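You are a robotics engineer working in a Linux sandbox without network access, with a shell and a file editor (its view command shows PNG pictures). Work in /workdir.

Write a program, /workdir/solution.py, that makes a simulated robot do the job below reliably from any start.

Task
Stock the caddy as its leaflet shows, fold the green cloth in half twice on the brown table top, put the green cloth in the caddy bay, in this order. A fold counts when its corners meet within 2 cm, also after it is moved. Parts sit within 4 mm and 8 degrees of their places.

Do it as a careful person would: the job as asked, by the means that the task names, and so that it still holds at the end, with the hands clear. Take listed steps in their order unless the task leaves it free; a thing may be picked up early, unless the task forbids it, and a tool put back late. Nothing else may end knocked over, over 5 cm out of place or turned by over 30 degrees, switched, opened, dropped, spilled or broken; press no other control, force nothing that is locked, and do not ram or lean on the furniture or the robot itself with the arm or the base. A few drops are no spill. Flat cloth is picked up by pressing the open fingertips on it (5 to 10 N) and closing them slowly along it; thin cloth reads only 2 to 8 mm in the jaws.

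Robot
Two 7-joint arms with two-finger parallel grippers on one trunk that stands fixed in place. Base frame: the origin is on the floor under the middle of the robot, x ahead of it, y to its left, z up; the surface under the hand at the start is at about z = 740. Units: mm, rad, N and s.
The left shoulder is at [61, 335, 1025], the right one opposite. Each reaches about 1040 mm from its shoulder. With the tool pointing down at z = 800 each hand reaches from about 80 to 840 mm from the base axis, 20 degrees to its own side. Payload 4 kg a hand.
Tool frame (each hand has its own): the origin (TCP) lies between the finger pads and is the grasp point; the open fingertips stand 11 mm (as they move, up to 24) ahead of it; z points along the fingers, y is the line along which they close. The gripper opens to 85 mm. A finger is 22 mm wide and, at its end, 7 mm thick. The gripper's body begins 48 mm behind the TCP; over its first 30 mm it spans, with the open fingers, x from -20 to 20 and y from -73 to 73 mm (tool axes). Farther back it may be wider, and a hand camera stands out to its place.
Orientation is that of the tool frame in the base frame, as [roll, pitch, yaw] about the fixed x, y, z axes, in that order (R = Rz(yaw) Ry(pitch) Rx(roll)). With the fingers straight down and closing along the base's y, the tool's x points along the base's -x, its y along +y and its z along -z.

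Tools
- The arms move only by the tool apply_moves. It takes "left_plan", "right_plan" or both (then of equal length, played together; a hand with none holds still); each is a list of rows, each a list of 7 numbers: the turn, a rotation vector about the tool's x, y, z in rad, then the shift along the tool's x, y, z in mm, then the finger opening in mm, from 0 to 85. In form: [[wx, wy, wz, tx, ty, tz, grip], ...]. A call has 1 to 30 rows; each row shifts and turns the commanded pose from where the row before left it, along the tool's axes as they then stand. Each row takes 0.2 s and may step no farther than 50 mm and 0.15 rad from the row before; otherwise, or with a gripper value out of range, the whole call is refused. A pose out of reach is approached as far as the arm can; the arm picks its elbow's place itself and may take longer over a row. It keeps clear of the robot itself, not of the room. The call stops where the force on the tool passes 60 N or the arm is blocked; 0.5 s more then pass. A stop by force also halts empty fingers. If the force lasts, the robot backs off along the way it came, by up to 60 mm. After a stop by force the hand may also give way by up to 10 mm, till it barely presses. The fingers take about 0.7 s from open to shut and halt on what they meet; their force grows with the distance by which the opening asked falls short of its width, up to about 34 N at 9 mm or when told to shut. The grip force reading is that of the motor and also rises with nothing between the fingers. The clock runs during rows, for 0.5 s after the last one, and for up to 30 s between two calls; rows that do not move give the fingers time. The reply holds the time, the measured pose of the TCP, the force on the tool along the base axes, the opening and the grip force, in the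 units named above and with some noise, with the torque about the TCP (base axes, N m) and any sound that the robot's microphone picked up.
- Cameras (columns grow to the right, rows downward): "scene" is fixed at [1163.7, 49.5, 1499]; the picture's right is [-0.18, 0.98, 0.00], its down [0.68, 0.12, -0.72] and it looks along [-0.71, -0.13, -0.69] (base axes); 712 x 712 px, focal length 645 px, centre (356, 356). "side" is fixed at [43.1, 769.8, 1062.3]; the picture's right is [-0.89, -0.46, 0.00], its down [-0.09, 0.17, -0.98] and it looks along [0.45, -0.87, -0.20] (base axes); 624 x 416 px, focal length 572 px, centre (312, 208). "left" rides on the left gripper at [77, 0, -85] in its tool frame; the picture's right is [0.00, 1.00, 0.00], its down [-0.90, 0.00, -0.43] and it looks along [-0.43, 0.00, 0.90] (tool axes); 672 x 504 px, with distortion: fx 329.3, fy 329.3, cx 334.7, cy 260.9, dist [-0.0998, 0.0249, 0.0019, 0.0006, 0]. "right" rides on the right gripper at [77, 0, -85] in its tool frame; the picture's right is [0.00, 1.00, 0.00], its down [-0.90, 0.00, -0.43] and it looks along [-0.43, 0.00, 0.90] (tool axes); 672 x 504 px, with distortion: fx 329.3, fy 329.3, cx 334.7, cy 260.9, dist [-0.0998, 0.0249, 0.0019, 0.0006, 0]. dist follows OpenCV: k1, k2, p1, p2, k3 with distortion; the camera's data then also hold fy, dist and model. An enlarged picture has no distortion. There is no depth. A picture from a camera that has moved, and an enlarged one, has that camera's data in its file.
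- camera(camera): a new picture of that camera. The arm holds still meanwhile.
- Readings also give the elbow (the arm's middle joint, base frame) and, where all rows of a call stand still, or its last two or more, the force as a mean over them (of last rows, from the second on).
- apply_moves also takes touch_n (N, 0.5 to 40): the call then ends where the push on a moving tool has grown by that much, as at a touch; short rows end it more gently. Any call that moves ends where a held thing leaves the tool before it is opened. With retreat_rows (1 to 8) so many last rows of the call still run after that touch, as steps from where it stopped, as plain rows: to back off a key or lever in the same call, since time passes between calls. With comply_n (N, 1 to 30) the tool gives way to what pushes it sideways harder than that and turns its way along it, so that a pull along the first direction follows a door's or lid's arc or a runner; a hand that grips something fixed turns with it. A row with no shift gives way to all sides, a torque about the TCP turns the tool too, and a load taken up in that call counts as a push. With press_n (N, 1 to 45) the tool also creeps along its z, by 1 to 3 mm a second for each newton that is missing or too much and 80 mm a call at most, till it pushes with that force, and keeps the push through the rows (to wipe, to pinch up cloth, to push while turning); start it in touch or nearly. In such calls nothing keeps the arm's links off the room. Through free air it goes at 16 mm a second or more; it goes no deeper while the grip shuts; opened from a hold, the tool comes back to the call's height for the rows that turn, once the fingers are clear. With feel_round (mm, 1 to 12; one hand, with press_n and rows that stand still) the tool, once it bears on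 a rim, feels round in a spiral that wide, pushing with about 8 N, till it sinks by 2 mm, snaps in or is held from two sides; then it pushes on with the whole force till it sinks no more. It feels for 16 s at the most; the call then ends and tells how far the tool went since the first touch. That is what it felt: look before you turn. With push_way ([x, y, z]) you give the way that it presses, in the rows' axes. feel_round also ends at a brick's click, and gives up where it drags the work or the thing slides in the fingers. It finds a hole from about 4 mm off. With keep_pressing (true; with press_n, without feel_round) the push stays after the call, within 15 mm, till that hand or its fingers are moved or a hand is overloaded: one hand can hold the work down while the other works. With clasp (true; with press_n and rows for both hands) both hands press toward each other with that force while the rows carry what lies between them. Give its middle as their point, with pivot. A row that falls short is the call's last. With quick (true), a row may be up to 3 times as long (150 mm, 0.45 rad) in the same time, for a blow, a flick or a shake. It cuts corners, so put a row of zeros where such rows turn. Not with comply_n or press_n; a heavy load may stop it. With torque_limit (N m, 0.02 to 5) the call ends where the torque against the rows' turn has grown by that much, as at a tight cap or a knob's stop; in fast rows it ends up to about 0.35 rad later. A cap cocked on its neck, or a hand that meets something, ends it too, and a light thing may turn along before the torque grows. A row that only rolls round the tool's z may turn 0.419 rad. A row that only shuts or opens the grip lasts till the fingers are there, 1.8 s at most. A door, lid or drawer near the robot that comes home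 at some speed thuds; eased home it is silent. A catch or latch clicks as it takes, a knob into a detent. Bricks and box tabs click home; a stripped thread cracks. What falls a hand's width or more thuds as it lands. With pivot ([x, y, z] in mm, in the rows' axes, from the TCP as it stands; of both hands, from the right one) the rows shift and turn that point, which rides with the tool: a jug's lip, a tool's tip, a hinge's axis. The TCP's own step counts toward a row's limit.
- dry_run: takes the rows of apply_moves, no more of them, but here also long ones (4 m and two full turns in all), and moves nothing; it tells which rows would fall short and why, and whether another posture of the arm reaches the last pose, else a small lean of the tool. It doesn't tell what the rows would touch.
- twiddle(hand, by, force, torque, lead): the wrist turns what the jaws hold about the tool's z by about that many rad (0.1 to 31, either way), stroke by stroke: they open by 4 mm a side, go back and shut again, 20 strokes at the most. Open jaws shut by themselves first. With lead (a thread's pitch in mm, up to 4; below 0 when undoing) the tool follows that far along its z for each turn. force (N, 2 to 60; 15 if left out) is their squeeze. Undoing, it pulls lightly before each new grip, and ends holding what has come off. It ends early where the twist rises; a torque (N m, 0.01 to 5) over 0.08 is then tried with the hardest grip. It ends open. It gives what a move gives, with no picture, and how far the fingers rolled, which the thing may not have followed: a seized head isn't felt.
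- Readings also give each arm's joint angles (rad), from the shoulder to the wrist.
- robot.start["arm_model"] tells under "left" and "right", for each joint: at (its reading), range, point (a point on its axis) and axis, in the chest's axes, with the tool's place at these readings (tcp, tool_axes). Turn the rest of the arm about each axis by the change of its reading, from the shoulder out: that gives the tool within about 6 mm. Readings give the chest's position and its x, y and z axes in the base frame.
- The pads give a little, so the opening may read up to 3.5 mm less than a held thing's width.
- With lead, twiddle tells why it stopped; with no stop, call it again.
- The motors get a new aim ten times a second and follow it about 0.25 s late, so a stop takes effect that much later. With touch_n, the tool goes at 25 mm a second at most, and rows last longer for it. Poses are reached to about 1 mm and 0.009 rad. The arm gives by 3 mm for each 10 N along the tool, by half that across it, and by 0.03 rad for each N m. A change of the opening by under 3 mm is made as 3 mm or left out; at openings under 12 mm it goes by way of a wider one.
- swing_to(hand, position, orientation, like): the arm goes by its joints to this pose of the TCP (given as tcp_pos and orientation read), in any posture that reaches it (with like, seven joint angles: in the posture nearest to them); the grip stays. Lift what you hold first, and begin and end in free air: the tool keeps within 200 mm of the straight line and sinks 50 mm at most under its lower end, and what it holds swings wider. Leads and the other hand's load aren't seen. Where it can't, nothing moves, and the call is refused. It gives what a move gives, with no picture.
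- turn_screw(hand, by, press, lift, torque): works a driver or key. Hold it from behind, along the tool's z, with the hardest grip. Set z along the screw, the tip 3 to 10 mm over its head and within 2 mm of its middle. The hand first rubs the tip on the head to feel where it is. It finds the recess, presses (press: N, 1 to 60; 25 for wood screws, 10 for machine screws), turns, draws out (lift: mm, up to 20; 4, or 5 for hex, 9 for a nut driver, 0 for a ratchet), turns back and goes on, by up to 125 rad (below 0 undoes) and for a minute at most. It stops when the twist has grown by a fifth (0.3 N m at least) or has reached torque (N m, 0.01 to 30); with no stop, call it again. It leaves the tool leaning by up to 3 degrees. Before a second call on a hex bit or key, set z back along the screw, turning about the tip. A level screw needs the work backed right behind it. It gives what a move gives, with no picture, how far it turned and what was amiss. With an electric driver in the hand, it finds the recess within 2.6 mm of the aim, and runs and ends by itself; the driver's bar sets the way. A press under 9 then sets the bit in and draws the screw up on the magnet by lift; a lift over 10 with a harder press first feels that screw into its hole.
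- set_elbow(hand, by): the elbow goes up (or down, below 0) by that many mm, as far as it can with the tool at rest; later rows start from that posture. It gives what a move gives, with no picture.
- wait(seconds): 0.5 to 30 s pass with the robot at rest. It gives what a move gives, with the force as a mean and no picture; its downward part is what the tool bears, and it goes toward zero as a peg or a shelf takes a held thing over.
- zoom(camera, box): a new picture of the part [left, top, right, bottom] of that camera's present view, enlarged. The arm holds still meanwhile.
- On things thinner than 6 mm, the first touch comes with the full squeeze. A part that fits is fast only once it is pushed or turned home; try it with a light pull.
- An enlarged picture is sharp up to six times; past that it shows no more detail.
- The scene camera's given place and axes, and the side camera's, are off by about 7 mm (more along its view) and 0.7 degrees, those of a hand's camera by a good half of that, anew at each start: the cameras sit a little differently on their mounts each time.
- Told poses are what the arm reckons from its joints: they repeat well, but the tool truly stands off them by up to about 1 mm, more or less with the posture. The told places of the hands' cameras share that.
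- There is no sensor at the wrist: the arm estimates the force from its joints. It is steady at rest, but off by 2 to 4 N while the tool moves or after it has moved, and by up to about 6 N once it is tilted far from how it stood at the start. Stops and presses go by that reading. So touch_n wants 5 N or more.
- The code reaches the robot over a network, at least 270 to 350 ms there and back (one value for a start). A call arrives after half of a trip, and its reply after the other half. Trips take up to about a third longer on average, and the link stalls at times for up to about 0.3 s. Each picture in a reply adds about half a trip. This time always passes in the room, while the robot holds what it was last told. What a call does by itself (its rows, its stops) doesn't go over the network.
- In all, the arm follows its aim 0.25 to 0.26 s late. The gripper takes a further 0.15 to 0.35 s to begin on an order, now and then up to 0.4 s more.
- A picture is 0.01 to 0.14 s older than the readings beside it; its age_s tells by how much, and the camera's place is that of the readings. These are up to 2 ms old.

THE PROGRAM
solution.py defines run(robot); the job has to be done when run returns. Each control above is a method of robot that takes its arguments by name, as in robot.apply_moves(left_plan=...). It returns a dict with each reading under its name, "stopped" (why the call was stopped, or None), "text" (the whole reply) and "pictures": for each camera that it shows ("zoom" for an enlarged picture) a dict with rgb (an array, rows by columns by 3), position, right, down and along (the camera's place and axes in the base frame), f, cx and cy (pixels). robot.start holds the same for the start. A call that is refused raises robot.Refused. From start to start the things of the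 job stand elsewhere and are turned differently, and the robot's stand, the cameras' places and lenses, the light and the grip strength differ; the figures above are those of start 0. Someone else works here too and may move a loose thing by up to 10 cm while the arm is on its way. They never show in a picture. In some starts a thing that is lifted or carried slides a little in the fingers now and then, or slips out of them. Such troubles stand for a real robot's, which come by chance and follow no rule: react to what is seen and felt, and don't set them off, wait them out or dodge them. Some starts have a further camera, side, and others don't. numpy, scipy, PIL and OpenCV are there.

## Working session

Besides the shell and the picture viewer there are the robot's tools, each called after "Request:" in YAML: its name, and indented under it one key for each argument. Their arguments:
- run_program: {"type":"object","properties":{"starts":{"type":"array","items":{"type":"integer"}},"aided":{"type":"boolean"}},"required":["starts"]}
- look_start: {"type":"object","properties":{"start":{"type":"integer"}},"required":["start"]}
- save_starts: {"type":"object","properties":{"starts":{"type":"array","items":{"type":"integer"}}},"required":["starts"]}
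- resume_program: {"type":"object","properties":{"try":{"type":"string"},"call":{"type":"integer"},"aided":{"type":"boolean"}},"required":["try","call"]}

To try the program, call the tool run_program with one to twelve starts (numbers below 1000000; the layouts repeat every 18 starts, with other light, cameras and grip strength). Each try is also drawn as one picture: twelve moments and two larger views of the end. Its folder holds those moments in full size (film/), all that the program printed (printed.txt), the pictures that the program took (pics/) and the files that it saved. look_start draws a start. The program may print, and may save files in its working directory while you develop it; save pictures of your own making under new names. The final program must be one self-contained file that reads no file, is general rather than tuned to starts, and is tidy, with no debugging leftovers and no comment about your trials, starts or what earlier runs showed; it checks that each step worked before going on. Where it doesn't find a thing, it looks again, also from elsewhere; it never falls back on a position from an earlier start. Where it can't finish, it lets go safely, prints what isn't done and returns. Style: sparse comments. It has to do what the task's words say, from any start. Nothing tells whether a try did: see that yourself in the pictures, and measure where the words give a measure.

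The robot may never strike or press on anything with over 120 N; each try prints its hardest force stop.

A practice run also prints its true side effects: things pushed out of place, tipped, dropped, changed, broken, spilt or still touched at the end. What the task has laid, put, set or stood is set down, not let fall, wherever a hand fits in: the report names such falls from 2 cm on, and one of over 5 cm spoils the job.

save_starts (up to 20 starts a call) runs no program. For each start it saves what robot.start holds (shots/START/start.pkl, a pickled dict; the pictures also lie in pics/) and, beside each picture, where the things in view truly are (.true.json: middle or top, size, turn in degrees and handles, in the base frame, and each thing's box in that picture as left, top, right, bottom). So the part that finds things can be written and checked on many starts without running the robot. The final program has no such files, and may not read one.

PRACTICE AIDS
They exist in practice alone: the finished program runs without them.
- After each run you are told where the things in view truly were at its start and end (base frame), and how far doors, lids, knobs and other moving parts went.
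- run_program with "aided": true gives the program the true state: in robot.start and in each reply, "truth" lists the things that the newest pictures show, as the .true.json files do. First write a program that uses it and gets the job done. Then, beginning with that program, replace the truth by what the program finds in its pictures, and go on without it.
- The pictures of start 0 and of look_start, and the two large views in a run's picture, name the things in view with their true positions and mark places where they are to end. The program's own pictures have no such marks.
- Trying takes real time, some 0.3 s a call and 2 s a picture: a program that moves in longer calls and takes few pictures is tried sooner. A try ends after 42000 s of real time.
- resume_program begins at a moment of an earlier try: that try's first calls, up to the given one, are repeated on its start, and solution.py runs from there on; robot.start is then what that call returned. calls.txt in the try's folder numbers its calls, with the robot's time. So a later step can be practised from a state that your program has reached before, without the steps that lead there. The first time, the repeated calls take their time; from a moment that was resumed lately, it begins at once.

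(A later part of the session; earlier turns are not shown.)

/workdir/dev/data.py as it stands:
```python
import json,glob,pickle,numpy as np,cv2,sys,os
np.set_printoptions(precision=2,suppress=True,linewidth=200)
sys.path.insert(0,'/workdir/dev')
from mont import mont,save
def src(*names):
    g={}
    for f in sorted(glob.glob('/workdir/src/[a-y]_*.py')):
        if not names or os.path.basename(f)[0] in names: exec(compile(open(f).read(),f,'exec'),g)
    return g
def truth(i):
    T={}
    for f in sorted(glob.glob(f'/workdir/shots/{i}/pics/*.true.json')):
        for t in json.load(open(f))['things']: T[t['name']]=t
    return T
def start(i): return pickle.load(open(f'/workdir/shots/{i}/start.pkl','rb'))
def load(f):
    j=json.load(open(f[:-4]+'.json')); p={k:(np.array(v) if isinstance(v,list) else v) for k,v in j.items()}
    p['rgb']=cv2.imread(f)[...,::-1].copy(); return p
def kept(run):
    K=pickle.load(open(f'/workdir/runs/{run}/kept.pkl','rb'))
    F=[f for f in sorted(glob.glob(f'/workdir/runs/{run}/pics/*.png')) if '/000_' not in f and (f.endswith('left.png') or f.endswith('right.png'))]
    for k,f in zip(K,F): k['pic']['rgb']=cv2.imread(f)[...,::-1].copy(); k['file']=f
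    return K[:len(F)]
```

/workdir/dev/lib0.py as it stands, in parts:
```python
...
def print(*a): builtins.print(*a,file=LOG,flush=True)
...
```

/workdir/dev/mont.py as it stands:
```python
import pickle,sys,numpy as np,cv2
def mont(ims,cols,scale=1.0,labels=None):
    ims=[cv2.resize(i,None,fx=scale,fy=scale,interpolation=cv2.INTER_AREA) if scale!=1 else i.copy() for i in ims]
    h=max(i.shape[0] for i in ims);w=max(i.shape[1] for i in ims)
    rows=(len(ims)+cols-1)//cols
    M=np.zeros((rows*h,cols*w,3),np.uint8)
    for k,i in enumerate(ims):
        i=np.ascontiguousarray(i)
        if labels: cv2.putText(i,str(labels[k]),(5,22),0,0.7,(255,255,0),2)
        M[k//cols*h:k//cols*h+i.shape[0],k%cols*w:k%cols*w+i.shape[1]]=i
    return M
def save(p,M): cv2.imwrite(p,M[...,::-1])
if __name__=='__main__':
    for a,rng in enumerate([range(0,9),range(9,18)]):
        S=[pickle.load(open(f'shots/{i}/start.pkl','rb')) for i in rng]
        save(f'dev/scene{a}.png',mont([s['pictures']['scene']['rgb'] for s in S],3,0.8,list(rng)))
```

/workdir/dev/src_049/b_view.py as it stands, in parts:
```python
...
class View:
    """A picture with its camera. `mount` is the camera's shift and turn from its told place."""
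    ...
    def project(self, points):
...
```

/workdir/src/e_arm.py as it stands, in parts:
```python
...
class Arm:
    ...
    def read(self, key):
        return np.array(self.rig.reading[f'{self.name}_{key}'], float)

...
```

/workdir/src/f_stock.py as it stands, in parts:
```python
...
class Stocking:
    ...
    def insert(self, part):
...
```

```bash
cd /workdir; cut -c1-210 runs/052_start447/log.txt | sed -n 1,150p
```

```text
STEP find the caddy t 0.0 wall 0
    flat filler [0. 0. 1.] 0.97 1.96
    flat roller [0. 0. 1.] 0.85 1.76
    flat stain  [0. 0. 1.] 0.8 1.44
   spot [0. 0. 1.] filler pic 2 err [-0.3  0.7  0. ] tilt 0 t 26.7
   spot [0. 0. 1.] roller pic 2 err [-1.9  4.3  0. ] tilt 0 t 26.7
   spot [0. 0. 1.] stain  pic 2 err [ 0.9 -0.8 -1. ] tilt 5 t 26.7
STEP drag t 26.7 wall 73
DRAGGED 15 {'name': 'blue caddy', 'centre': [488.0, -260.0, 773.0], 'size': [200.0, 325.0, 67.0], 'yaw': 90.0, 'tilt': 0, 'foot_top_z': [740.0, 807.0]}
STEP seat the filler tub t 42.5 wall 115
  grasp merit 90 {np.float64(-0.6): 20, np.float64(-0.45): 22, np.float64(-0.3): 24, np.float64(-0.15): 8, np.float64(0.0): 9, np.float64(0.15): 14, np.float64(0.3): 24, np.float64(0.45): 22, np.float64(0.6): 2
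   measure 0.97 0.98 filler pic 4 err [-0.3 -0.1  0. ] tilt 0 t 47.5
   measure 0.98 0.98 filler pic 5 err [0.  0.1 0. ] tilt 0 t 49.2
grip filler tub 48.5 16.5 tilt 0.0 yaw 3.67
   measure 1.00 0.98 filler pic 6 err [0.6 0.3 0. ] tilt 0 t 55.3
  route 9 48 48 48 48 48 48 48 48 48 48
  in hand [ 4.8 -0.   0.3] [ 5.9 -6.  -0.6] 1.0 48.5
   held filler pic 7 err [ 0.5 -0.5 -0.9] tilt 9 t 61.1
  caddy None
  caddy None
  caddy [ 26.1 -70.8   0. ]
  route 51 51 52 52 52 52 52 52 51 50 49
  in hand [-0.4  0.   0.3] [-0.3  0.2 -0. ] 1.0 48.5
   held filler pic 11 err [ 0.5 -1.2 -0.1] tilt 1 t 83.9
  caddy [-0.5 -0.8  0. ]
STOP stopped in row 6 (right hand): the force on the tool changed by as much as was asked; the commanded pose now lies on the row's line, as far along as the tool got
  down True [ 0.8 -1.1 12.4] [-1.5  0.3 -1.3]
STOP stopped in row 3 (right hand): it sank and bears again, or is held from two sides; the commanded pose is now the measured one
  felt [ 5.5 -3.8  4.9]
  caddy [-2.7  2.3  0. ]
   sits 0.00 [0. 0. 0.] filler pic 12 err [-4.2  1.6 -7. ] tilt 19 t 94.5
  caddy [1.  0.7 0. ]
    flat filler [0. 0. 1.] 0.89 1.89
    lean filler 1.15 1.49 [ 0.2 -0.2  0.9]
    flat roller [0. 0. 1.] 0.3 0.64
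    lean roller 0 0 None
    flat stain  [0. 0. 1.] 0.78 1.45
   spot [ 0.2 -0.2  0.9] filler pic 15 err [ 0.8  0.4 -0.4] tilt 19 t 107.4
   spot None roller pic 15 err None tilt 0 t 107.4
   spot [0. 0. 1.] stain  pic 15 err [ 0.9 -0.8 -1. ] tilt 5 t 107.4
  caddy [-0.5 -0.7  0. ]
   sits 0.63 [ 7.3 -6.3  0. ] filler pic 16 err [ 8.5 -9.7 -8.2] tilt 19 t 123.6
  grasp merit 58 {}
   measure 1.00 0.99 filler pic 17 err [-1.1 -1.8 -0.4] tilt 19 t 125.8
   measure 1.00 0.99 filler pic 18 err [-0.4 -1.  -0.4] tilt 19 t 127.5
grip filler tub 48.8 21.5 tilt 0.0 yaw -0.81
   measure 0.97 0.99 filler pic 19 err [ 0.2 -0.9 -0.4] tilt 19 t 134.2
  route 54 54 54 54 53 53 52 52 51 50 49
STOP stopped in row 7 (right hand): the force on the tool changed by as much as was asked; the commanded pose now lies on the row's line, as far along as the tool got
  caddy [-0.3  0.2  0. ]
    flat filler [0. 0. 1.] 0.94 1.94
    flat roller [0. 0. 1.] 0.88 1.55
    flat stain  [0. 0. 1.] 0.28 0.61
    lean stain  0 0.0 [-0.  -0.9  0.5]
   spot [0. 0. 1.] filler pic 22 err [0.  0.5 0. ] tilt 0 t 155.9
   spot [0. 0. 1.] roller pic 22 err [-1.9  4.3  0. ] tilt 0 t 155.9
   spot None stain  pic 22 err None tilt 5 t 155.9
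  grasp merit 90 {np.float64(-0.6): 20, np.float64(-0.45): 22, np.float64(-0.3): 24, np.float64(-0.15): 14, np.float64(0.0): 11, np.float64(0.15): 14, np.float64(0.3): 24, np.float64(0.45): 22, np.float64(0.6):
   measure 1.00 0.95 filler pic 23 err [ 0.3 -0.7  0. ] tilt 0 t 162.8
   measure 1.00 0.97 filler pic 24 err [-0.  -0.9  0. ] tilt 0 t 164.5
grip filler tub 48.8 21.1 tilt 0.0 yaw 3.14
   measure 1.00 0.97 filler pic 25 err [ 0.1 -0.2  0. ] tilt 0 t 170.0
  route 48 48 48 48 48 48 48 48 48 48 48
  in hand [-0.9 -0.   0.6] [-0.6  0.5 -0. ] 0.98 48.8
   held filler pic 26 err [-0.1 -0.5 -0.3] tilt 0 t 176.0
  caddy [-0.7 -0.9  0. ]
  down False [0.9 0.2 0. ] [-0.7  0.9  0.8]
  caddy [0.2 0.1 0. ]
   sits 0.97 [ 0.1 -0.1 -0. ] filler pic 27 err [-0.6 -0.9 -0. ] tilt 0 t 181.9
STEP seat the roller sleeve t 181.9 wall 443
  grasp merit 90 {np.float64(-0.6): 16, np.float64(-0.45): 16, np.float64(-0.3): 16, np.float64(-0.15): 16, np.float64(0.0): 16, np.float64(0.15): 16, np.float64(0.3): 16, np.float64(0.45): 16, np.float64(0.6):
   measure 0.55 0.89 roller pic 28 err [0.6 0.3 0. ] tilt 0 t 187.1
   measure 0.50 0.90 roller pic 29 err [ 0.4 -0.1  0. ] tilt 0 t 188.7
grip roller sleeve 34.4 26.7 tilt 0.0 yaw 3.67
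   measure 0.33 0.90 roller pic 30 err [ 1.2 -0.1  0. ] tilt 0 t 195.3
  route 9 9 9 48 48 48 48 48 48 85 85
  in hand [ 0.4  0.  -0.2] [ 0.1 -0.1 -0. ] 0.84 34.4
   held roller pic 31 err [-0.6 -0.6 -0.1] tilt 0 t 201.1
  caddy [-0.1  0.1  0. ]
  down False [ 0.6 -0.1 -0.3] [-1.6 -0.2 -0.2]
  caddy [ 0.1 -0.   0. ]
   sits 0.78 [ 1.3 -0.4 -1.3] roller pic 32 err [ 0.2 -0.8 -1.3] tilt 0 t 209.0
STEP seat the stain bottle t 209.0 wall 522
  grasp merit 86 {np.float64(-0.6): 13, np.float64(-0.45): 15, np.float64(-0.3): 18, np.float64(-0.15): 18, np.float64(0.3): 19, np.float64(0.45): 15, np.float64(0.6): 13, np.float64(0.15): 19}
   measure 0.95 0.88 stain  pic 33 err [ 0.  -2.3 -1. ] tilt 5 t 213.9
   measure 0.92 0.87 stain  pic 34 err [-0.4 -2.4 -1. ] tilt 5 t 215.6
grip stain bottle 29.6 26.5 tilt 0.15 yaw 3.67
   measure 0.95 0.95 stain  pic 35 err [ 0.  -2.2 -1. ] tilt 5 t 223.0
  route 9 9 9 9 9 9 20 47 47 47 47
  in hand [ 0.  -0.  -0.1] [0. 0. 0.] 0.95 29.6
   held stain  pic 36 err [-1.2  0.5 -0.5] tilt 5 t 228.9
  caddy [ 0.3 -0.5  0. ]
STOP stopped in row 5 (right hand): the force on the tool changed by as much as was asked; the commanded pose now lies on the row's line, as far along as the tool got
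  down True [ 0.6 -0.2 14.6] [-1.7 -0.7  0.3]
STOP stopped in row 3 (right hand): it sank and bears again, or is held from two sides; the commanded pose is now the measured one
  felt [-1.6  3.4  0.1]
  caddy [0.7 1.  0. ]
   sits 1.00 [ 0.5 -1.1  0. ] stain  pic 37 err [ 0.5 -0.9  0. ] tilt 0 t 245.1
STEP fold the cloth once t 245.1 wall 660
cloth [2.3 0.2 2.4 1.6 1.9 2.2 0.5 0.8] [ 0.9  2.  -4.8  0.2  0.2  0. ]
  edge 17.1 [331.7 183.2 740. ] [57.   0.3  0. ]
plan 0.0 [469.4  69.1   0. ]
  unmoved 5754 1.0 0.0
  unmoved 6534 1.0 0.0
pinch left [596.  336.9 766.2] F [-1.7  0.7  6.7] w 3.0 6.9
pinch right [587.6  34.8 765. ] F [-3.  -0.6  7.1] w 3.0 6.2
fold1 [[302, -105, 739], [307, -97, 735], [363, 262, 741], [360, 256, 742]] [ 10   7 366 363 372 357] 755.0 0.54 t 300.3 wall 972
seen 2 55691 [-26.5  52.4 124.5  44.2 181.  407.5  29.1 416.9]
STEP fold it again t 308.9 wall 993
seen 2 55683 [-25.7  53.1 124.7  44.2 181.  407.6  29.5 417. ]
  overhang 24.9 0.01
  unmoved 2639 0.9966821 0.0
  jaws 2.2 28.0 [ 0.9 -2.9  0.2] [ 0.3 -0.1  0.5] [-28.4  54.6 -25.4  62.5  31.8 420.2  28.7 414.2] [ -8.1  77.2 745.5]
clamped [[305, -104, 757], [308, -96, 753], [363, 262, 741], [360, 256, 742]] [  9   7 364 362 371 356] 757.0 0.54 t 327.5 wall 1061
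PLAN [0.14711382816012183, 0.9891195688914836] [309.392105960021, -100.87693607416091] [444.40071982687806, -70.1344407898529] [325.23007794401354, -81.20920606282682] [439.8401911539143, -100.7971474254889] [[
pinch left [442.2 -75.  766.1] F [-3.8 -2.6  9.8] w 8.5 19.9
GOAL [481.7022318457091, 212.15718014002758] [367.16153176057946, 232.2118205268922] [512.2657590065544, 250.32254589834795] [360.7206303669231, 258.7316345155721]
arc3 [[349, 110, 905], [350, 106, 900], [371, 259, 741], [368, 254, 742]] [  6   6 218 222 223 217] 905.0 0.31 t 342.1 wall 1239
  seen [[  5.  -12.6   0. ]
 [  7.1  -3.2   0. ]] -1.2693470423243696
GOAL [485.6360979032921, 201.4487825325722] [372.58444007846725, 228.6716266179501] [517.2803033151663, 237.76511021816427] [367.825174675535, 255.54419883538844]
down [[359, 252, 770], [363, 250, 770], [371, 260, 741], [368, 255, 742]] [ 4  6 30 32 32 29] 777.0 0.27 t 345.9 wall 1279
leftoff [[356, 254, 770], [360, 251, 770], [371, 260, 741], [368, 255, 742]] [ 5  6 30 32 33 29] 777.0 0.27 t 350.1 wall 1325
opened [[353, 256, 760], [356, 253, 761], [371, 260, 741], [368, 255, 742]] [ 4  6 23 26 26 23] 777.0 0.27 t 351.5 wall 1340
fold2 [[355, 261, 741], [356, 257, 743], [371, 260, 741], [368, 255, 742]] [ 5  6 14 15 16 12] 777.0 0.27 t 353.1 wall 1353
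seen 4 29086 [-20.4 236.  143.8 223.8 187.5 394.9  22.7 415.5]
STEP lay it in the bay t 369.8 wall 1392
seen 4 29062 [-20.1 237.1 143.8 223.7 187.6 395.1  22.8 415.8]
  overhang -18.5 -0.27
  slide [-31.9  10.6   0. ] z 755.1 [-1.3  0.9  3.8]
  slid [ 0.9 -0.5 10.8] [0.7 0.8 3.5]
pushed [[304, 260, 728], [304, 256, 735], [317, 264, 736], [315, 258, 736]] [ 8  6 14 15 16 11] 778.0 0.28 t 383.3 wall 1477
seen 4 29076 [-28.4 235.8 131.7 257.4 136.7 435.6 -23.2 415.9]
  overhang 23.4 -0.01
  unmoved 2806 0.99089247 0.0
  jaws 4.4 28.0 [ 1.8 -2.  -0.1] [0.6 0.5 1.1] [-30.2 418.6 -27.3 413.6 -16.2 420.5 -16.3 415.5] [ -2.9 375.9 745.5]
clamped [[301, 260, 753], [304, 255, 760], [315, 262, 746], [315, 257, 748]] [ 9  5 15 19 16 16] 778.0 0.27 t 404.5 wall 1548
FLAP clamp [[46, -6, -22], [41, 1, -23], [45, -7, -6], [41, -5, -8]]
hung [[457, 227, 997], [459, 222, 995], [451, 228, 980], [455, 223, 982]] [ 6  7 16 18 18 14] 997.0 0.1 t 411.6 wall 1623
FLAP hung [[46, 3, -22], [41, 4, -21], [45, -5, -6], [40, -1, -8]]
  caddy None
  caddy None
over [[564, -405, 998], [558, -408, 995], [569, -403, 980], [561, -403, 982]] [ 7  8 16 19 19 14] 998.0 0.1 t 420.7 wall 1724
FLAP over [[45, -1, -24], [39, 3, -22], [46, -6, -6], [39, -4, -9]]
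laid [[667, -243, 785], [662, -249, 786], [666, -237, 758], [663, -249, 771]] [ 8 18 16 31 28 15] 786.0 0.25 t 428.5 wall 1798
FLAP laid [[42, -4, -25], [39, 3, -23], [37, -23, -5], [38, -5, -10]]
  force [-1.5 -1.3 -0.1]
bay [[676, -229, 748], [667, -231, 752], [673, -240, 747], [669, -239, 748]] [10  4 12 12 11  9] 777.0 0.28 t 433.4 wall 1834
inbay 27403 1.0 [-107.6  -78.1    8. ] [83.3 84.6  8. ]
```

```bash
cd /workdir; grep -H "MISHAP\|STOP\|SHORT\|ERR" runs/052_*/log.txt | cut -c1-220; cat dev/t73.py; python3 dev/t73.py 052
```

```text
runs/052_start435/log.txt:STOP stopped in row 7 (right hand): the held thing left the tool; the commanded pose is now the measured one
runs/052_start435/log.txt:MISHAP a move was stopped: stopped in row 7 (right hand): the held thing left the tool; the commanded pose is now the measured one
runs/052_start435/log.txt:STOP stopped in row 5 (right hand): the force on the tool changed by as much as was asked; the commanded pose now lies on the row's line, as far along as the tool got
runs/052_start436/log.txt:MISHAP the seat of the filler tub is out of reach
runs/052_start436/log.txt:STOP stopped in row 7 (right hand): the force on the tool changed by as much as was asked; the commanded pose now lies on the row's line, as far along as the tool got
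runs/052_start438/log.txt:MISHAP the filler tub is not where it was
runs/052_start438/log.txt:STOP stopped in row 4 (right hand): the force on the tool changed by as much as was asked; the commanded pose now lies on the row's line, as far along as the tool got
runs/052_start438/log.txt:STOP stopped in row 3 (right hand): it sank and bears again, or is held from two sides; the commanded pose is now the measured one
runs/052_start441/log.txt:STOP stopped in row 9 (right hand): the held thing left the tool; the commanded pose is now the measured one
runs/052_start441/log.txt:MISHAP a move was stopped: stopped in row 9 (right hand): the held thing left the tool; the commanded pose is now the measured one
runs/052_start441/log.txt:STOP stopped in row 5 (right hand): the held thing left the tool; the commanded pose is now the measured one
runs/052_start441/log.txt:MISHAP a move was stopped: stopped in row 5 (right hand): the held thing left the tool; the commanded pose is now the measured one
runs/052_start441/log.txt:STOP stopped in row 7 (right hand): the force on the tool changed by as much as was asked; the commanded pose now lies on the row's line, as far along as the tool got
runs/052_start447/log.txt:STOP stopped in row 6 (right hand): the force on the tool changed by as much as was asked; the commanded pose now lies on the row's line, as far along as the tool got
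runs/052_start447/log.txt:STOP stopped in row 3 (right hand): it sank and bears again, or is held from two sides; the commanded pose is now the measured one
runs/052_start447/log.txt:STOP stopped in row 7 (right hand): the force on the tool changed by as much as was asked; the commanded pose now lies on the row's line, as far along as the tool got
runs/052_start447/log.txt:STOP stopped in row 5 (right hand): the force on the tool changed by as much as was asked; the commanded pose now lies on the row's line, as far along as the tool got
runs/052_start447/log.txt:STOP stopped in row 3 (right hand): it sank and bears again, or is held from two sides; the commanded pose is now the measured one
runs/052_start451/log.txt:MISHAP the filler tub is not where it was
import sys; sys.path.insert(0,'dev')
from data import *
g=src(); g['note']=lambda *a:None; globals().update(g)
ims=[];lab=[]
for r in sorted(glob.glob(f'runs/{sys.argv[1]}_*')):
    f=sorted(glob.glob(r+'/pics/*right.png'))[-1]
    v=View(load(f),None,85)
    cells=grid((300,-600),(900,0),3,752); gr=largest((v.sample(cells,v.tone('green'))*v.shows(cells))>0.5); M=cells[gr>0].mean(0)
    a,b=np.meshgrid(np.arange(120,-120,-0.55),np.arange(120,-120,-0.55),indexing='ij')
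    im=v.sample(at(M,752)-a[...,None]*Y+b[...,None]*X).astype(np.uint8).copy()
    cv2.line(im,(5,425),(41,425),(255,255,0),2)
    ims.append(im); lab.append(r[-3:])
save('dev/a.png',mont(ims,4,1,lab))
```

```bash
cd /workdir; cat > dev/t95.py <<'E'
import sys,glob,re,ast,numpy as np
np.set_printoptions(precision=1,suppress=True,linewidth=220)
R=[]
for r in sorted(sum((glob.glob(f'runs/{a}_*') for a in sys.argv[1:]),[])):
    L=open(r+'/log.txt').read().splitlines()
    P=[l for l in L if l.startswith('PLAN')]
    if not P or not any(l.startswith('bay') for l in L): continue
    v=ast.literal_eval('['+P[-1][5:].replace('] [','], [')+']'); across=np.array(v[0]); inward=np.array([across[1],-across[0]])
    G=ast.literal_eval('['+[l for l in L if l.startswith('GOAL')][-1][5:].replace('] [','], [')+']')
    tr=lambda t,k=0:np.array(ast.literal_eval(re.match(r'(\w+) (\[\[.*\]\]) \[',[l for l in L if l.startswith(t+' ')][k])[2]),float)
    f=lambda p:np.array([p[:2]@inward,p[:2]@across])
    d=lambda T:T[:2].mean(0)-T[2:].mean(0)
    B=tr('bay'); b=d(B)
    row=[*f(tr('clamped')[:2].mean(0)[:2]-v[1]),*f(tr('arc3')[2:].mean(0)[:2]-G[3]),*f(tr('fold2')[2:].mean(0)-tr('arc3')[2:].mean(0)),*f(d(tr('down'))),*f(d(tr('leftoff'))),*f(d(tr('opened'))),*f(d(tr('fold2'))),-b[1],b[0],
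      max(np.linalg.norm(p-q) for p in tr('fold2') for q in tr('fold2')),max(np.linalg.norm(p-q) for p in B for q in B)]
    R.append(row); print(r[5:8],r[-3:],'%2d'%(int(r[-3:])%18),' '.join('%5.1f'%x for x in row))
print('            corner err | near err  | base moved| down      | leftoff   | opened    | fold2     | bay       | gap table, bay')
R=np.array(R); print('          ',' '.join('%5.1f'%x for x in R.mean(0))); print('          ',' '.join('%5.1f'%x for x in R.std(0)))
E
python3 dev/t95.py 052
```

```text
052 434  2   2.2   1.1   2.3   0.9  -0.1   0.5  -0.8 -12.3  -6.6 -11.4  -6.5  -3.2  -8.7  -2.6  -1.5   2.0  14.1  11.4
052 435  3  -0.8  -1.7  -1.5   0.6  -0.1   0.5  -0.6  -5.7  -3.2  -5.1  -7.4  -4.2  -7.4   1.8  -0.0   3.0  11.0   9.9
052 436  4  -1.9   0.4  -1.2   2.6  -2.0  -0.3  -2.4  -7.4  -3.5  -7.1  -6.5  -7.1 -10.7  -6.2  -6.0  -3.0  15.9  13.1
052 438  6  -0.5  -2.1   1.1   1.3  -0.1   0.5  -4.4  -4.3  -6.9  -4.2 -11.5  -3.9 -11.0   2.3  -7.5  -2.0  14.6  12.4
052 441  9  -0.7  -0.3  -0.3   1.6   0.4   0.6  -3.0  -9.6  -3.6  -9.2  -6.3  -5.1  -7.3  -1.7  -1.5   2.0  11.2   8.7
052 446 14  -2.7   3.1   1.9   4.0  -0.9  -0.6  -6.8 -12.1 -10.5 -11.1 -14.4  -8.7 -16.1  -7.4  -8.0   1.5  21.7  15.3
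052 447 15  -3.0   0.4   1.5   1.2  -0.1   1.0  -7.5  -7.7 -10.6  -6.6 -14.4  -5.2 -14.1  -0.6  -9.5   0.5  16.0  12.2
052 449 17   3.1  -0.4   0.5   1.8  -1.1   0.3   3.5 -16.1  -6.6 -10.9  -6.1  -2.7  -8.0  -1.0  -2.5   2.5  13.1  10.7
052 450  0   0.1   1.5   2.2   3.3  -0.6   0.4  -4.1 -11.8  -7.6 -11.9  -9.7  -8.7 -11.0  -6.9  -4.0  -5.5  16.8  12.8
052 451  1   1.3  -1.8  -1.1   1.2  -1.2   0.8   4.3  -7.4  -0.2  -4.6  -0.4  -0.6  -1.8   1.7   3.5   5.5   6.7  11.8
052 455  5   0.6   0.8   3.8   1.3  -0.1   0.5  -3.6 -12.2 -10.2  -9.2 -10.8  -2.2 -12.2   0.6   1.5  10.0  16.3  16.2
052 457  7   1.0  -0.7   0.7   0.5  -2.1   0.1   2.6 -16.8  -5.9  -9.7  -6.9  -1.3  -8.7   0.4  -1.0   5.0  13.2  12.4
            corner err | near err  | base moved| down      | leftoff   | opened    | fold2     | bay       | gap table, bay
            -0.1   0.0   0.8   1.7  -0.7   0.4  -1.9 -10.3  -6.3  -8.4  -8.4  -4.4  -9.7  -1.6  -3.0   1.8  14.2  12.2
             1.8   1.5   1.6   1.0   0.8   0.4   3.7   3.8   3.1   2.7   3.8   2.6   3.5   3.3   3.8   3.9   3.5   2.0
```

View /workdir/dev/a.png

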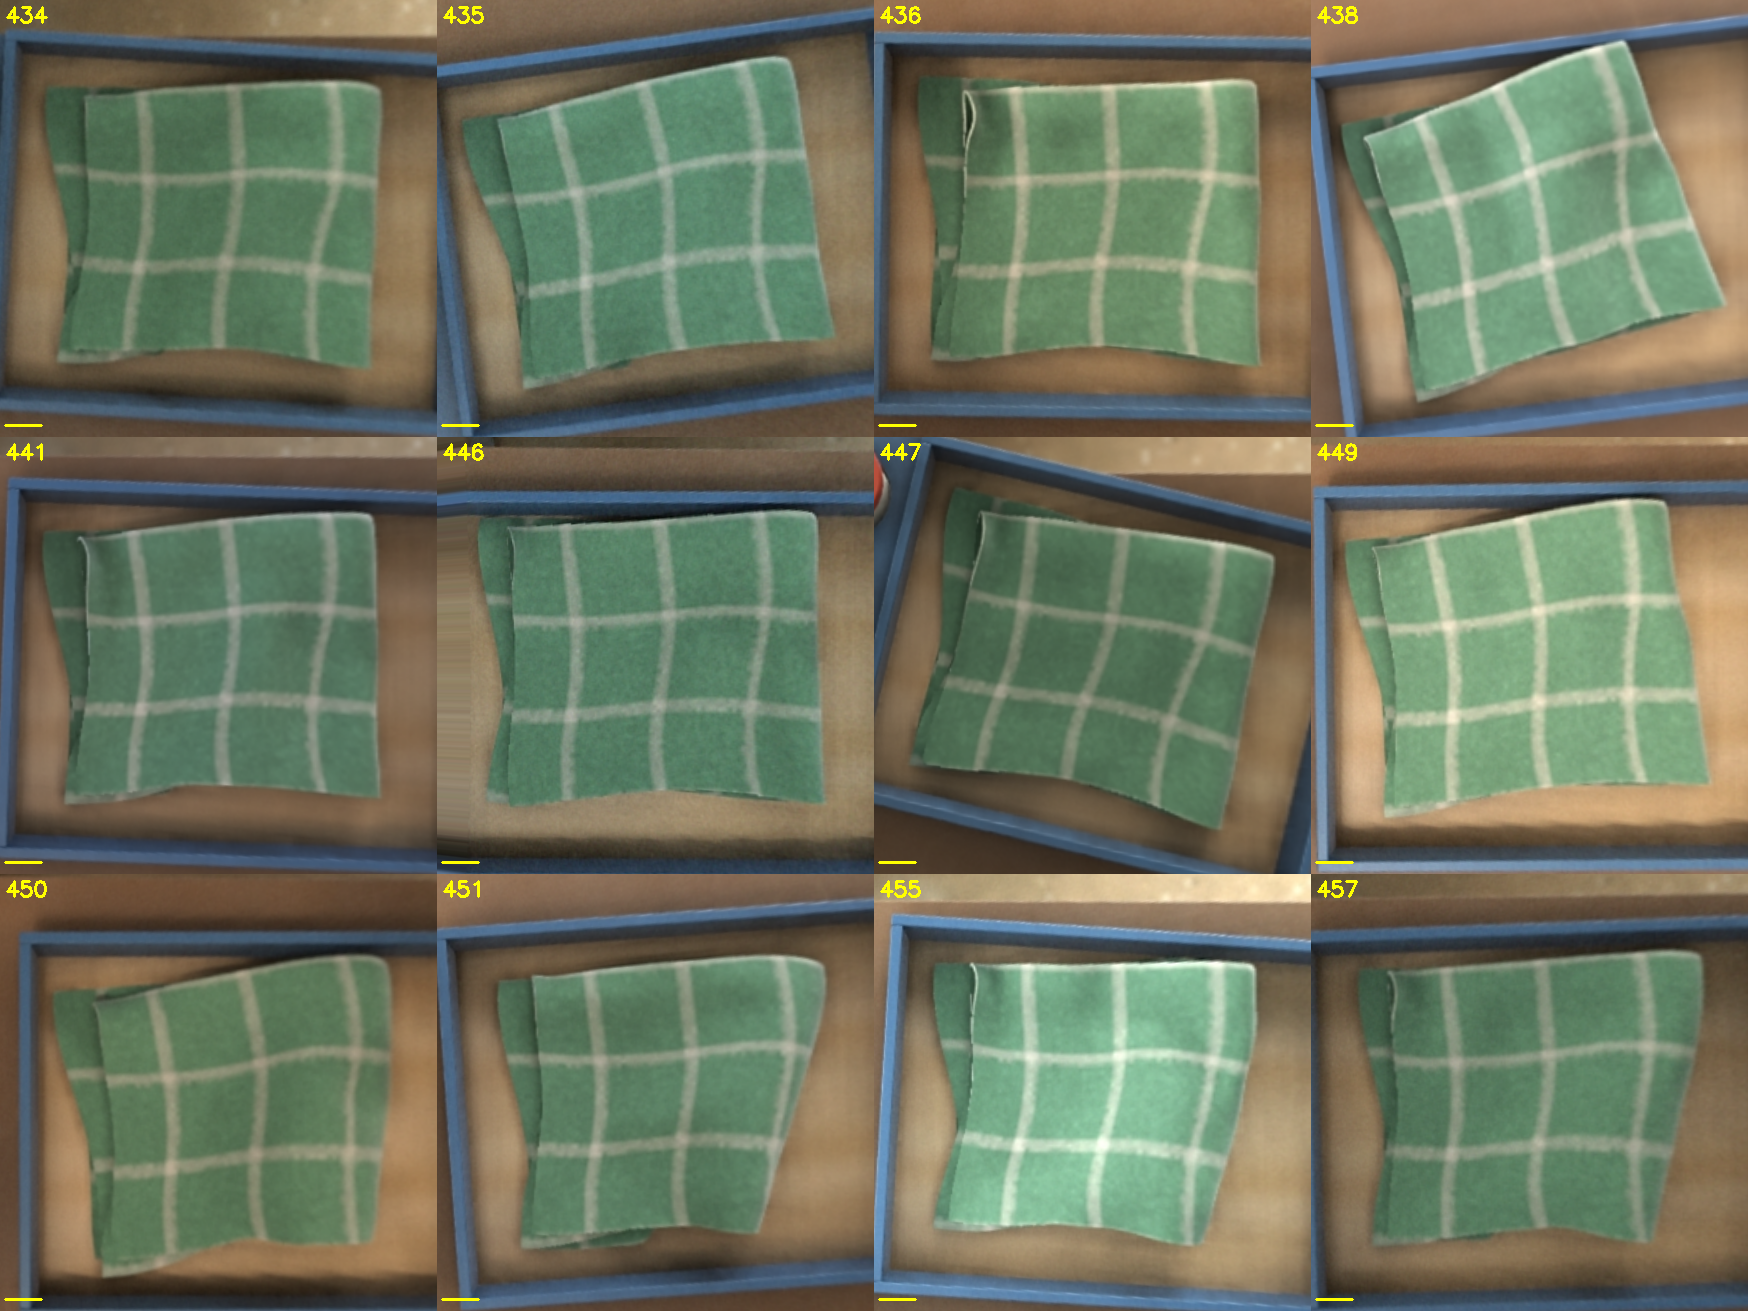

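```bash
cd /workdir; cat > dev/t96.py <<'E'
import sys,glob,re,ast,numpy as np
np.set_printoptions(precision=1,suppress=True,linewidth=220)
S=[]
for r in sorted(sum((glob.glob(f'runs/{a}_*') for a in sys.argv[1:]),[])):
    L=open(r+'/log.txt').read().splitlines()
    P=[l for l in L if l.startswith('PLAN')]
    if not P or not any(l.startswith('bay') for l in L): continue
    v=ast.literal_eval('['+P[-1][5:].replace('] [','], [')+']'); a=np.array([*v[0],0]); i=np.array([a[1],-a[0],0])
    tr=lambda t,k=0:np.array(ast.literal_eval(re.match(r'(\w+) (\[\[.*\]\]) \[',[l for l in L if l.startswith(t+' ')][k])[2]),float)
    S.append((tr('fold2'),i,a,tr('bay')))
def gap(T,d):
    T=T.copy(); T[:2]+=d; return max(np.linalg.norm(p-q) for p in T for q in T)
for di in (0,2,3,4,5,6,8):
    row=[]
    for da in (-2,0,1,2,4):
        t=np.array([gap(T,di*i+da*a) for T,i,a,B in S]); b=np.array([gap(B,np.array([da,-di,0])) for T,i,a,B in S])
        row.append('t %4.1f/%4.1f b %4.1f/%4.1f'%(t.mean(),t.max(),b.mean(),b.max()))
    print(di,' | '.join(row))
E
python3 dev/t96.py 052; for n in 446 455 450 447; do grep -A14 "^PLAN" runs/052_start$n/log.txt | cut -c1-200; done
```

```text
0 t 14.7/23.0 b 12.1/15.3 | t 14.2/21.7 b 12.2/16.2 | t 14.1/21.1 b 12.6/17.2 | t 14.1/20.5 b 13.1/18.2 | t 14.4/19.4 b 14.5/20.2
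2 t 13.2/21.6 b 11.8/15.3 | t 12.6/20.2 b 11.8/16.1 | t 12.5/19.6 b 12.1/17.1 | t 12.5/19.0 b 12.6/18.1 | t 12.9/17.8 b 13.9/20.1
3 t 12.5/21.0 b 11.9/15.3 | t 11.8/19.5 b 11.7/16.2 | t 11.7/18.9 b 12.0/17.1 | t 11.8/18.2 b 12.5/18.1 | t 12.2/17.0 b 13.7/20.1
4 t 11.9/20.4 b 12.1/15.3 | t 11.1/18.9 b 11.9/16.2 | t 11.0/18.2 b 12.0/17.2 | t 11.0/17.5 b 12.4/18.2 | t 11.6/16.3 b 13.6/20.2
5 t 11.4/19.8 b 12.4/15.3 | t 10.6/18.2 b 12.1/16.4 | t 10.5/17.5 b 12.1/17.4 | t 10.5/16.8 b 12.5/18.4 | t 11.1/15.5 b 13.6/20.3
6 t 11.2/19.2 b 12.8/15.8 | t 10.3/17.7 b 12.5/16.6 | t 10.2/16.9 b 12.4/17.6 | t 10.2/16.2 b 12.6/18.5 | t 10.7/14.8 b 13.6/20.5
8 t 10.8/18.2 b 13.7/17.7 | t  9.9/16.6 b 13.4/18.0 | t  9.8/15.8 b 13.4/18.2 | t  9.8/15.0 b 13.4/19.1 | t 10.2/13.5 b 13.9/21.0
PLAN [0.14594814869804082, 0.9892922408932634] [408.1776607747788, -111.4184374822329] [543.018687118381, -79.33978801787426] [424.76146293191886, -92.26042374706451] [538.4942945087417, -110.00784748
pinch left [541.8 -82.8 765.6] F [-1.4 -1.4 11.3] w 10.8 27.7
GOAL [580.2840165827371, 200.36499530877433] [467.0741778245972, 221.6574639291831] [610.8183258403342, 241.24679395756422] [459.71319720070227, 247.88588257478835]
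arc3 [[447, 97, 902], [447, 94, 898], [469, 252, 741], [466, 247, 742]] [  5   6 220 224 225 219] 902.0 0.31 t 213.5 wall 866
  seen [[ 2.9 -9.8  0. ]
 [ 5.3 -2.1  0. ]] -1.807236832981829
GOAL [582.9190711679923, 192.06557665451658] [470.9722733436156, 219.227153715933] [613.7428701489455, 231.47435827738056] [464.9877415093137, 245.80344689460475]
down [[456, 240, 770], [460, 236, 769], [468, 252, 741], [465, 246, 742]] [ 6  7 30 33 34 29] 774.0 0.27 t 217.4 wall 917
leftoff [[453, 241, 768], [456, 238, 768], [468, 252, 741], [465, 246, 742]] [ 4  7 29 33 33 29] 774.0 0.28 t 222.1 wall 974
opened [[449, 244, 761], [453, 241, 762], [468, 252, 741], [465, 246, 742]] [ 5  7 25 28 29 24] 774.0 0.28 t 223.5 wall 987
fold2 [[449, 247, 741], [450, 241, 746], [468, 252, 741], [465, 246, 742]] [ 8  7 16 22 20 16] 774.0 0.28 t 225.1 wall 998
seen 4 29038 [-15.7 234.2 146.  225.9 184.2 400.1  16.1 410.1]
STEP lay it in the bay t 242.3 wall 1035
seen 4 29006 [-14.9 234.2 146.3 225.5 184.7 399.9  16.5 410.5]
  overhang -12.2 -0.21
PLAN [0.15636667984139063, 0.9876990743315395] [352.7724464257002, -54.725048427231] [488.4892288125778, -21.99885804998039] [372.6994553797702, -31.062725864589837] [483.64186173749465, -52.617529354
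pinch left [488.9 -26.  765.5] F [-2.6 -5.1  9.1] w 11.2 28.1
GOAL [528.2953839953284, 255.28441891593152] [416.98021081933763, 274.48461948305453] [559.308284584074, 296.9819534807115] [408.35315594444256, 306.2110420979357]
arc3 [[398, 151, 909], [400, 149, 903], [425, 307, 741], [421, 301, 742]] [  7   7 226 228 231 222] 909.0 0.31 t 203.2 wall 871
  seen [[  7.3 -18.9   0. ]
 [ 10.7  -2.9   0. ]] -1.5405534920643902
GOAL [532.7988343460062, 239.74311325939723] [424.21056130196195, 270.86067162008305] [566.6178288926872, 278.10451780052756] [419.0627002530547, 303.3336064177517]
down [[414, 297, 776], [421, 289, 777], [425, 307, 741], [421, 302, 742]] [11  6 35 40 38 37] 790.0 0.27 t 207.0 wall 918
leftoff [[406, 299, 761], [417, 295, 775], [425, 307, 741], [421, 302, 742]] [18  6 24 37 29 34] 790.0 0.27 t 211.3 wall 971
opened [[408, 305, 757], [416, 303, 759], [425, 307, 741], [421, 302, 742]] [ 8  6 20 21 23 18] 790.0 0.27 t 212.8 wall 985
fold2 [[409, 310, 741], [413, 304, 745], [425, 307, 741], [421, 302, 742]] [ 8  6 14 13 16  9] 790.0 0.27 t 214.4 wall 998
seen 4 28967 [-25.9 239.3 141.3 232.  188.6 387.9  27.1 418.9]
STEP lay it in the bay t 231.2 wall 1035
seen 4 28953 [-28.4 240.7 141.2 231.7 188.9 387.4  26.9 418.6]
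  overhang -19.3 -0.34
PLAN [0.164219970655362, 0.9864237432452404] [301.63718242077294, -151.44354873182152] [438.0661407817375, -120.41661686971116] [323.58922016651616, -128.1578940901488] [432.97532169142124, -150.99575
pinch left [ 437.  -125.7  765.2] F [-2.  -3.7 10.3] w 10.4 34.5
GOAL [480.30761065681344, 156.65478884149644] [370.3255798846798, 175.91306622333465] [510.84777526268766, 197.90675189682034] [360.14249388844996, 208.09675189682034]
arc3 [[343, 69, 899], [353, 56, 903], [372, 213, 741], [368, 207, 742]] [ 17   7 211 226 216 221] 903.0 0.31 t 208.1 wall 880
  seen [[  4.  -14.    0. ]
 [  7.2  -1.    0. ]] -1.7427558405268542
GOAL [482.4594096092528, 145.21347072040965] [374.61986818171647, 174.15412802422784] [514.8177752626882, 183.86439258393938] [367.3324938884496, 207.11439258393935]
down [[360, 201, 769], [367, 198, 768], [371, 213, 741], [368, 208, 742]] [ 8  6 29 31 32 28] 774.0 0.27 t 212.1 wall 926
leftoff [[357, 201, 768], [363, 199, 768], [371, 213, 741], [368, 208, 742]] [ 6  6 29 31 33 28] 774.0 0.28 t 216.4 wall 974
opened [[355, 205, 758], [362, 202, 758], [371, 213, 741], [368, 208, 742]] [ 8  6 21 22 25 18] 774.0 0.28 t 218.0 wall 989
fold2 [[355, 208, 741], [360, 203, 745], [371, 213, 741], [368, 208, 742]] [ 8  6 13 15 17 10] 774.0 0.28 t 219.7 wall 1002
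seen 4 29181 [-25.5 239.3 135.9 218.6 185.7 394.9  22.9 414. ]
STEP lay it in the bay t 236.6 wall 1041
seen 4 29194 [-25.1 239.5 136.5 218.2 185.8 394.8  23.3 414.3]
  overhang -16.8 -0.3
PLAN [0.14711382816012183, 0.9891195688914836] [309.392105960021, -100.87693607416091] [444.40071982687806, -70.1344407898529] [325.23007794401354, -81.20920606282682] [439.8401911539143, -100.7971474
pinch left [442.2 -75.  766.1] F [-3.8 -2.6  9.8] w 8.5 19.9
GOAL [481.7022318457091, 212.15718014002758] [367.16153176057946, 232.2118205268922] [512.2657590065544, 250.32254589834795] [360.7206303669231, 258.7316345155721]
arc3 [[349, 110, 905], [350, 106, 900], [371, 259, 741], [368, 254, 742]] [  6   6 218 222 223 217] 905.0 0.31 t 342.1 wall 1239
  seen [[  5.  -12.6   0. ]
 [  7.1  -3.2   0. ]] -1.2693470423243696
GOAL [485.6360979032921, 201.4487825325722] [372.58444007846725, 228.6716266179501] [517.2803033151663, 237.76511021816427] [367.825174675535, 255.54419883538844]
down [[359, 252, 770], [363, 250, 770], [371, 260, 741], [368, 255, 742]] [ 4  6 30 32 32 29] 777.0 0.27 t 345.9 wall 1279
leftoff [[356, 254, 770], [360, 251, 770], [371, 260, 741], [368, 255, 742]] [ 5  6 30 32 33 29] 777.0 0.27 t 350.1 wall 1325
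opened [[353, 256, 760], [356, 253, 761], [371, 260, 741], [368, 255, 742]] [ 4  6 23 26 26 23] 777.0 0.27 t 351.5 wall 1340
fold2 [[355, 261, 741], [356, 257, 743], [371, 260, 741], [368, 255, 742]] [ 5  6 14 15 16 12] 777.0 0.27 t 353.1 wall 1353
seen 4 29086 [-20.4 236.  143.8 223.8 187.5 394.9  22.7 415.5]
STEP lay it in the bay t 369.8 wall 1392
seen 4 29062 [-20.1 237.1 143.8 223.7 187.6 395.1  22.8 415.8]
  overhang -18.5 -0.27
```

```bash
cd /workdir; cat > dev/t97.py <<'E'
import sys,re,ast; sys.path.insert(0,'dev')
from data import *
g=src(); g['note']=lambda *a:None; globals().update(g)
ims=[];lab=[]
for n in sys.argv[2:]:
    r=f'{sys.argv[1]}_start{n}'; K=kept(r); L=open(f'runs/{r}/log.txt').read().splitlines()
    T=np.array(ast.literal_eval(re.match(r'(\w+) (\[\[.*\]\]) \[',[l for l in L if l.startswith('clamped')][0])[2]),float)
    i=[j for j,k in enumerate(K) if k['hand']=='left' and k['width']<14]
    jr=[j for j in range(i[0]) if K[j]['hand']=='right'][-3:]
    for j in (jr[0],jr[2]):
        v=View(K[j]['pic'],K[j]['mount'],K[j]['width']); im=K[j]['pic']['rgb'].copy()
        for p in v.project(T[:2]): cv2.circle(im,tuple(p.astype(int)),3,(255,0,0),1)
        ims.append(im); lab.append(f"{n} {j}")
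save('dev/a.png',mont(ims,4,0.72,lab))
E
python3 dev/t97.py 052 446 447 449 451 438 450
```

```text
(no output)
```

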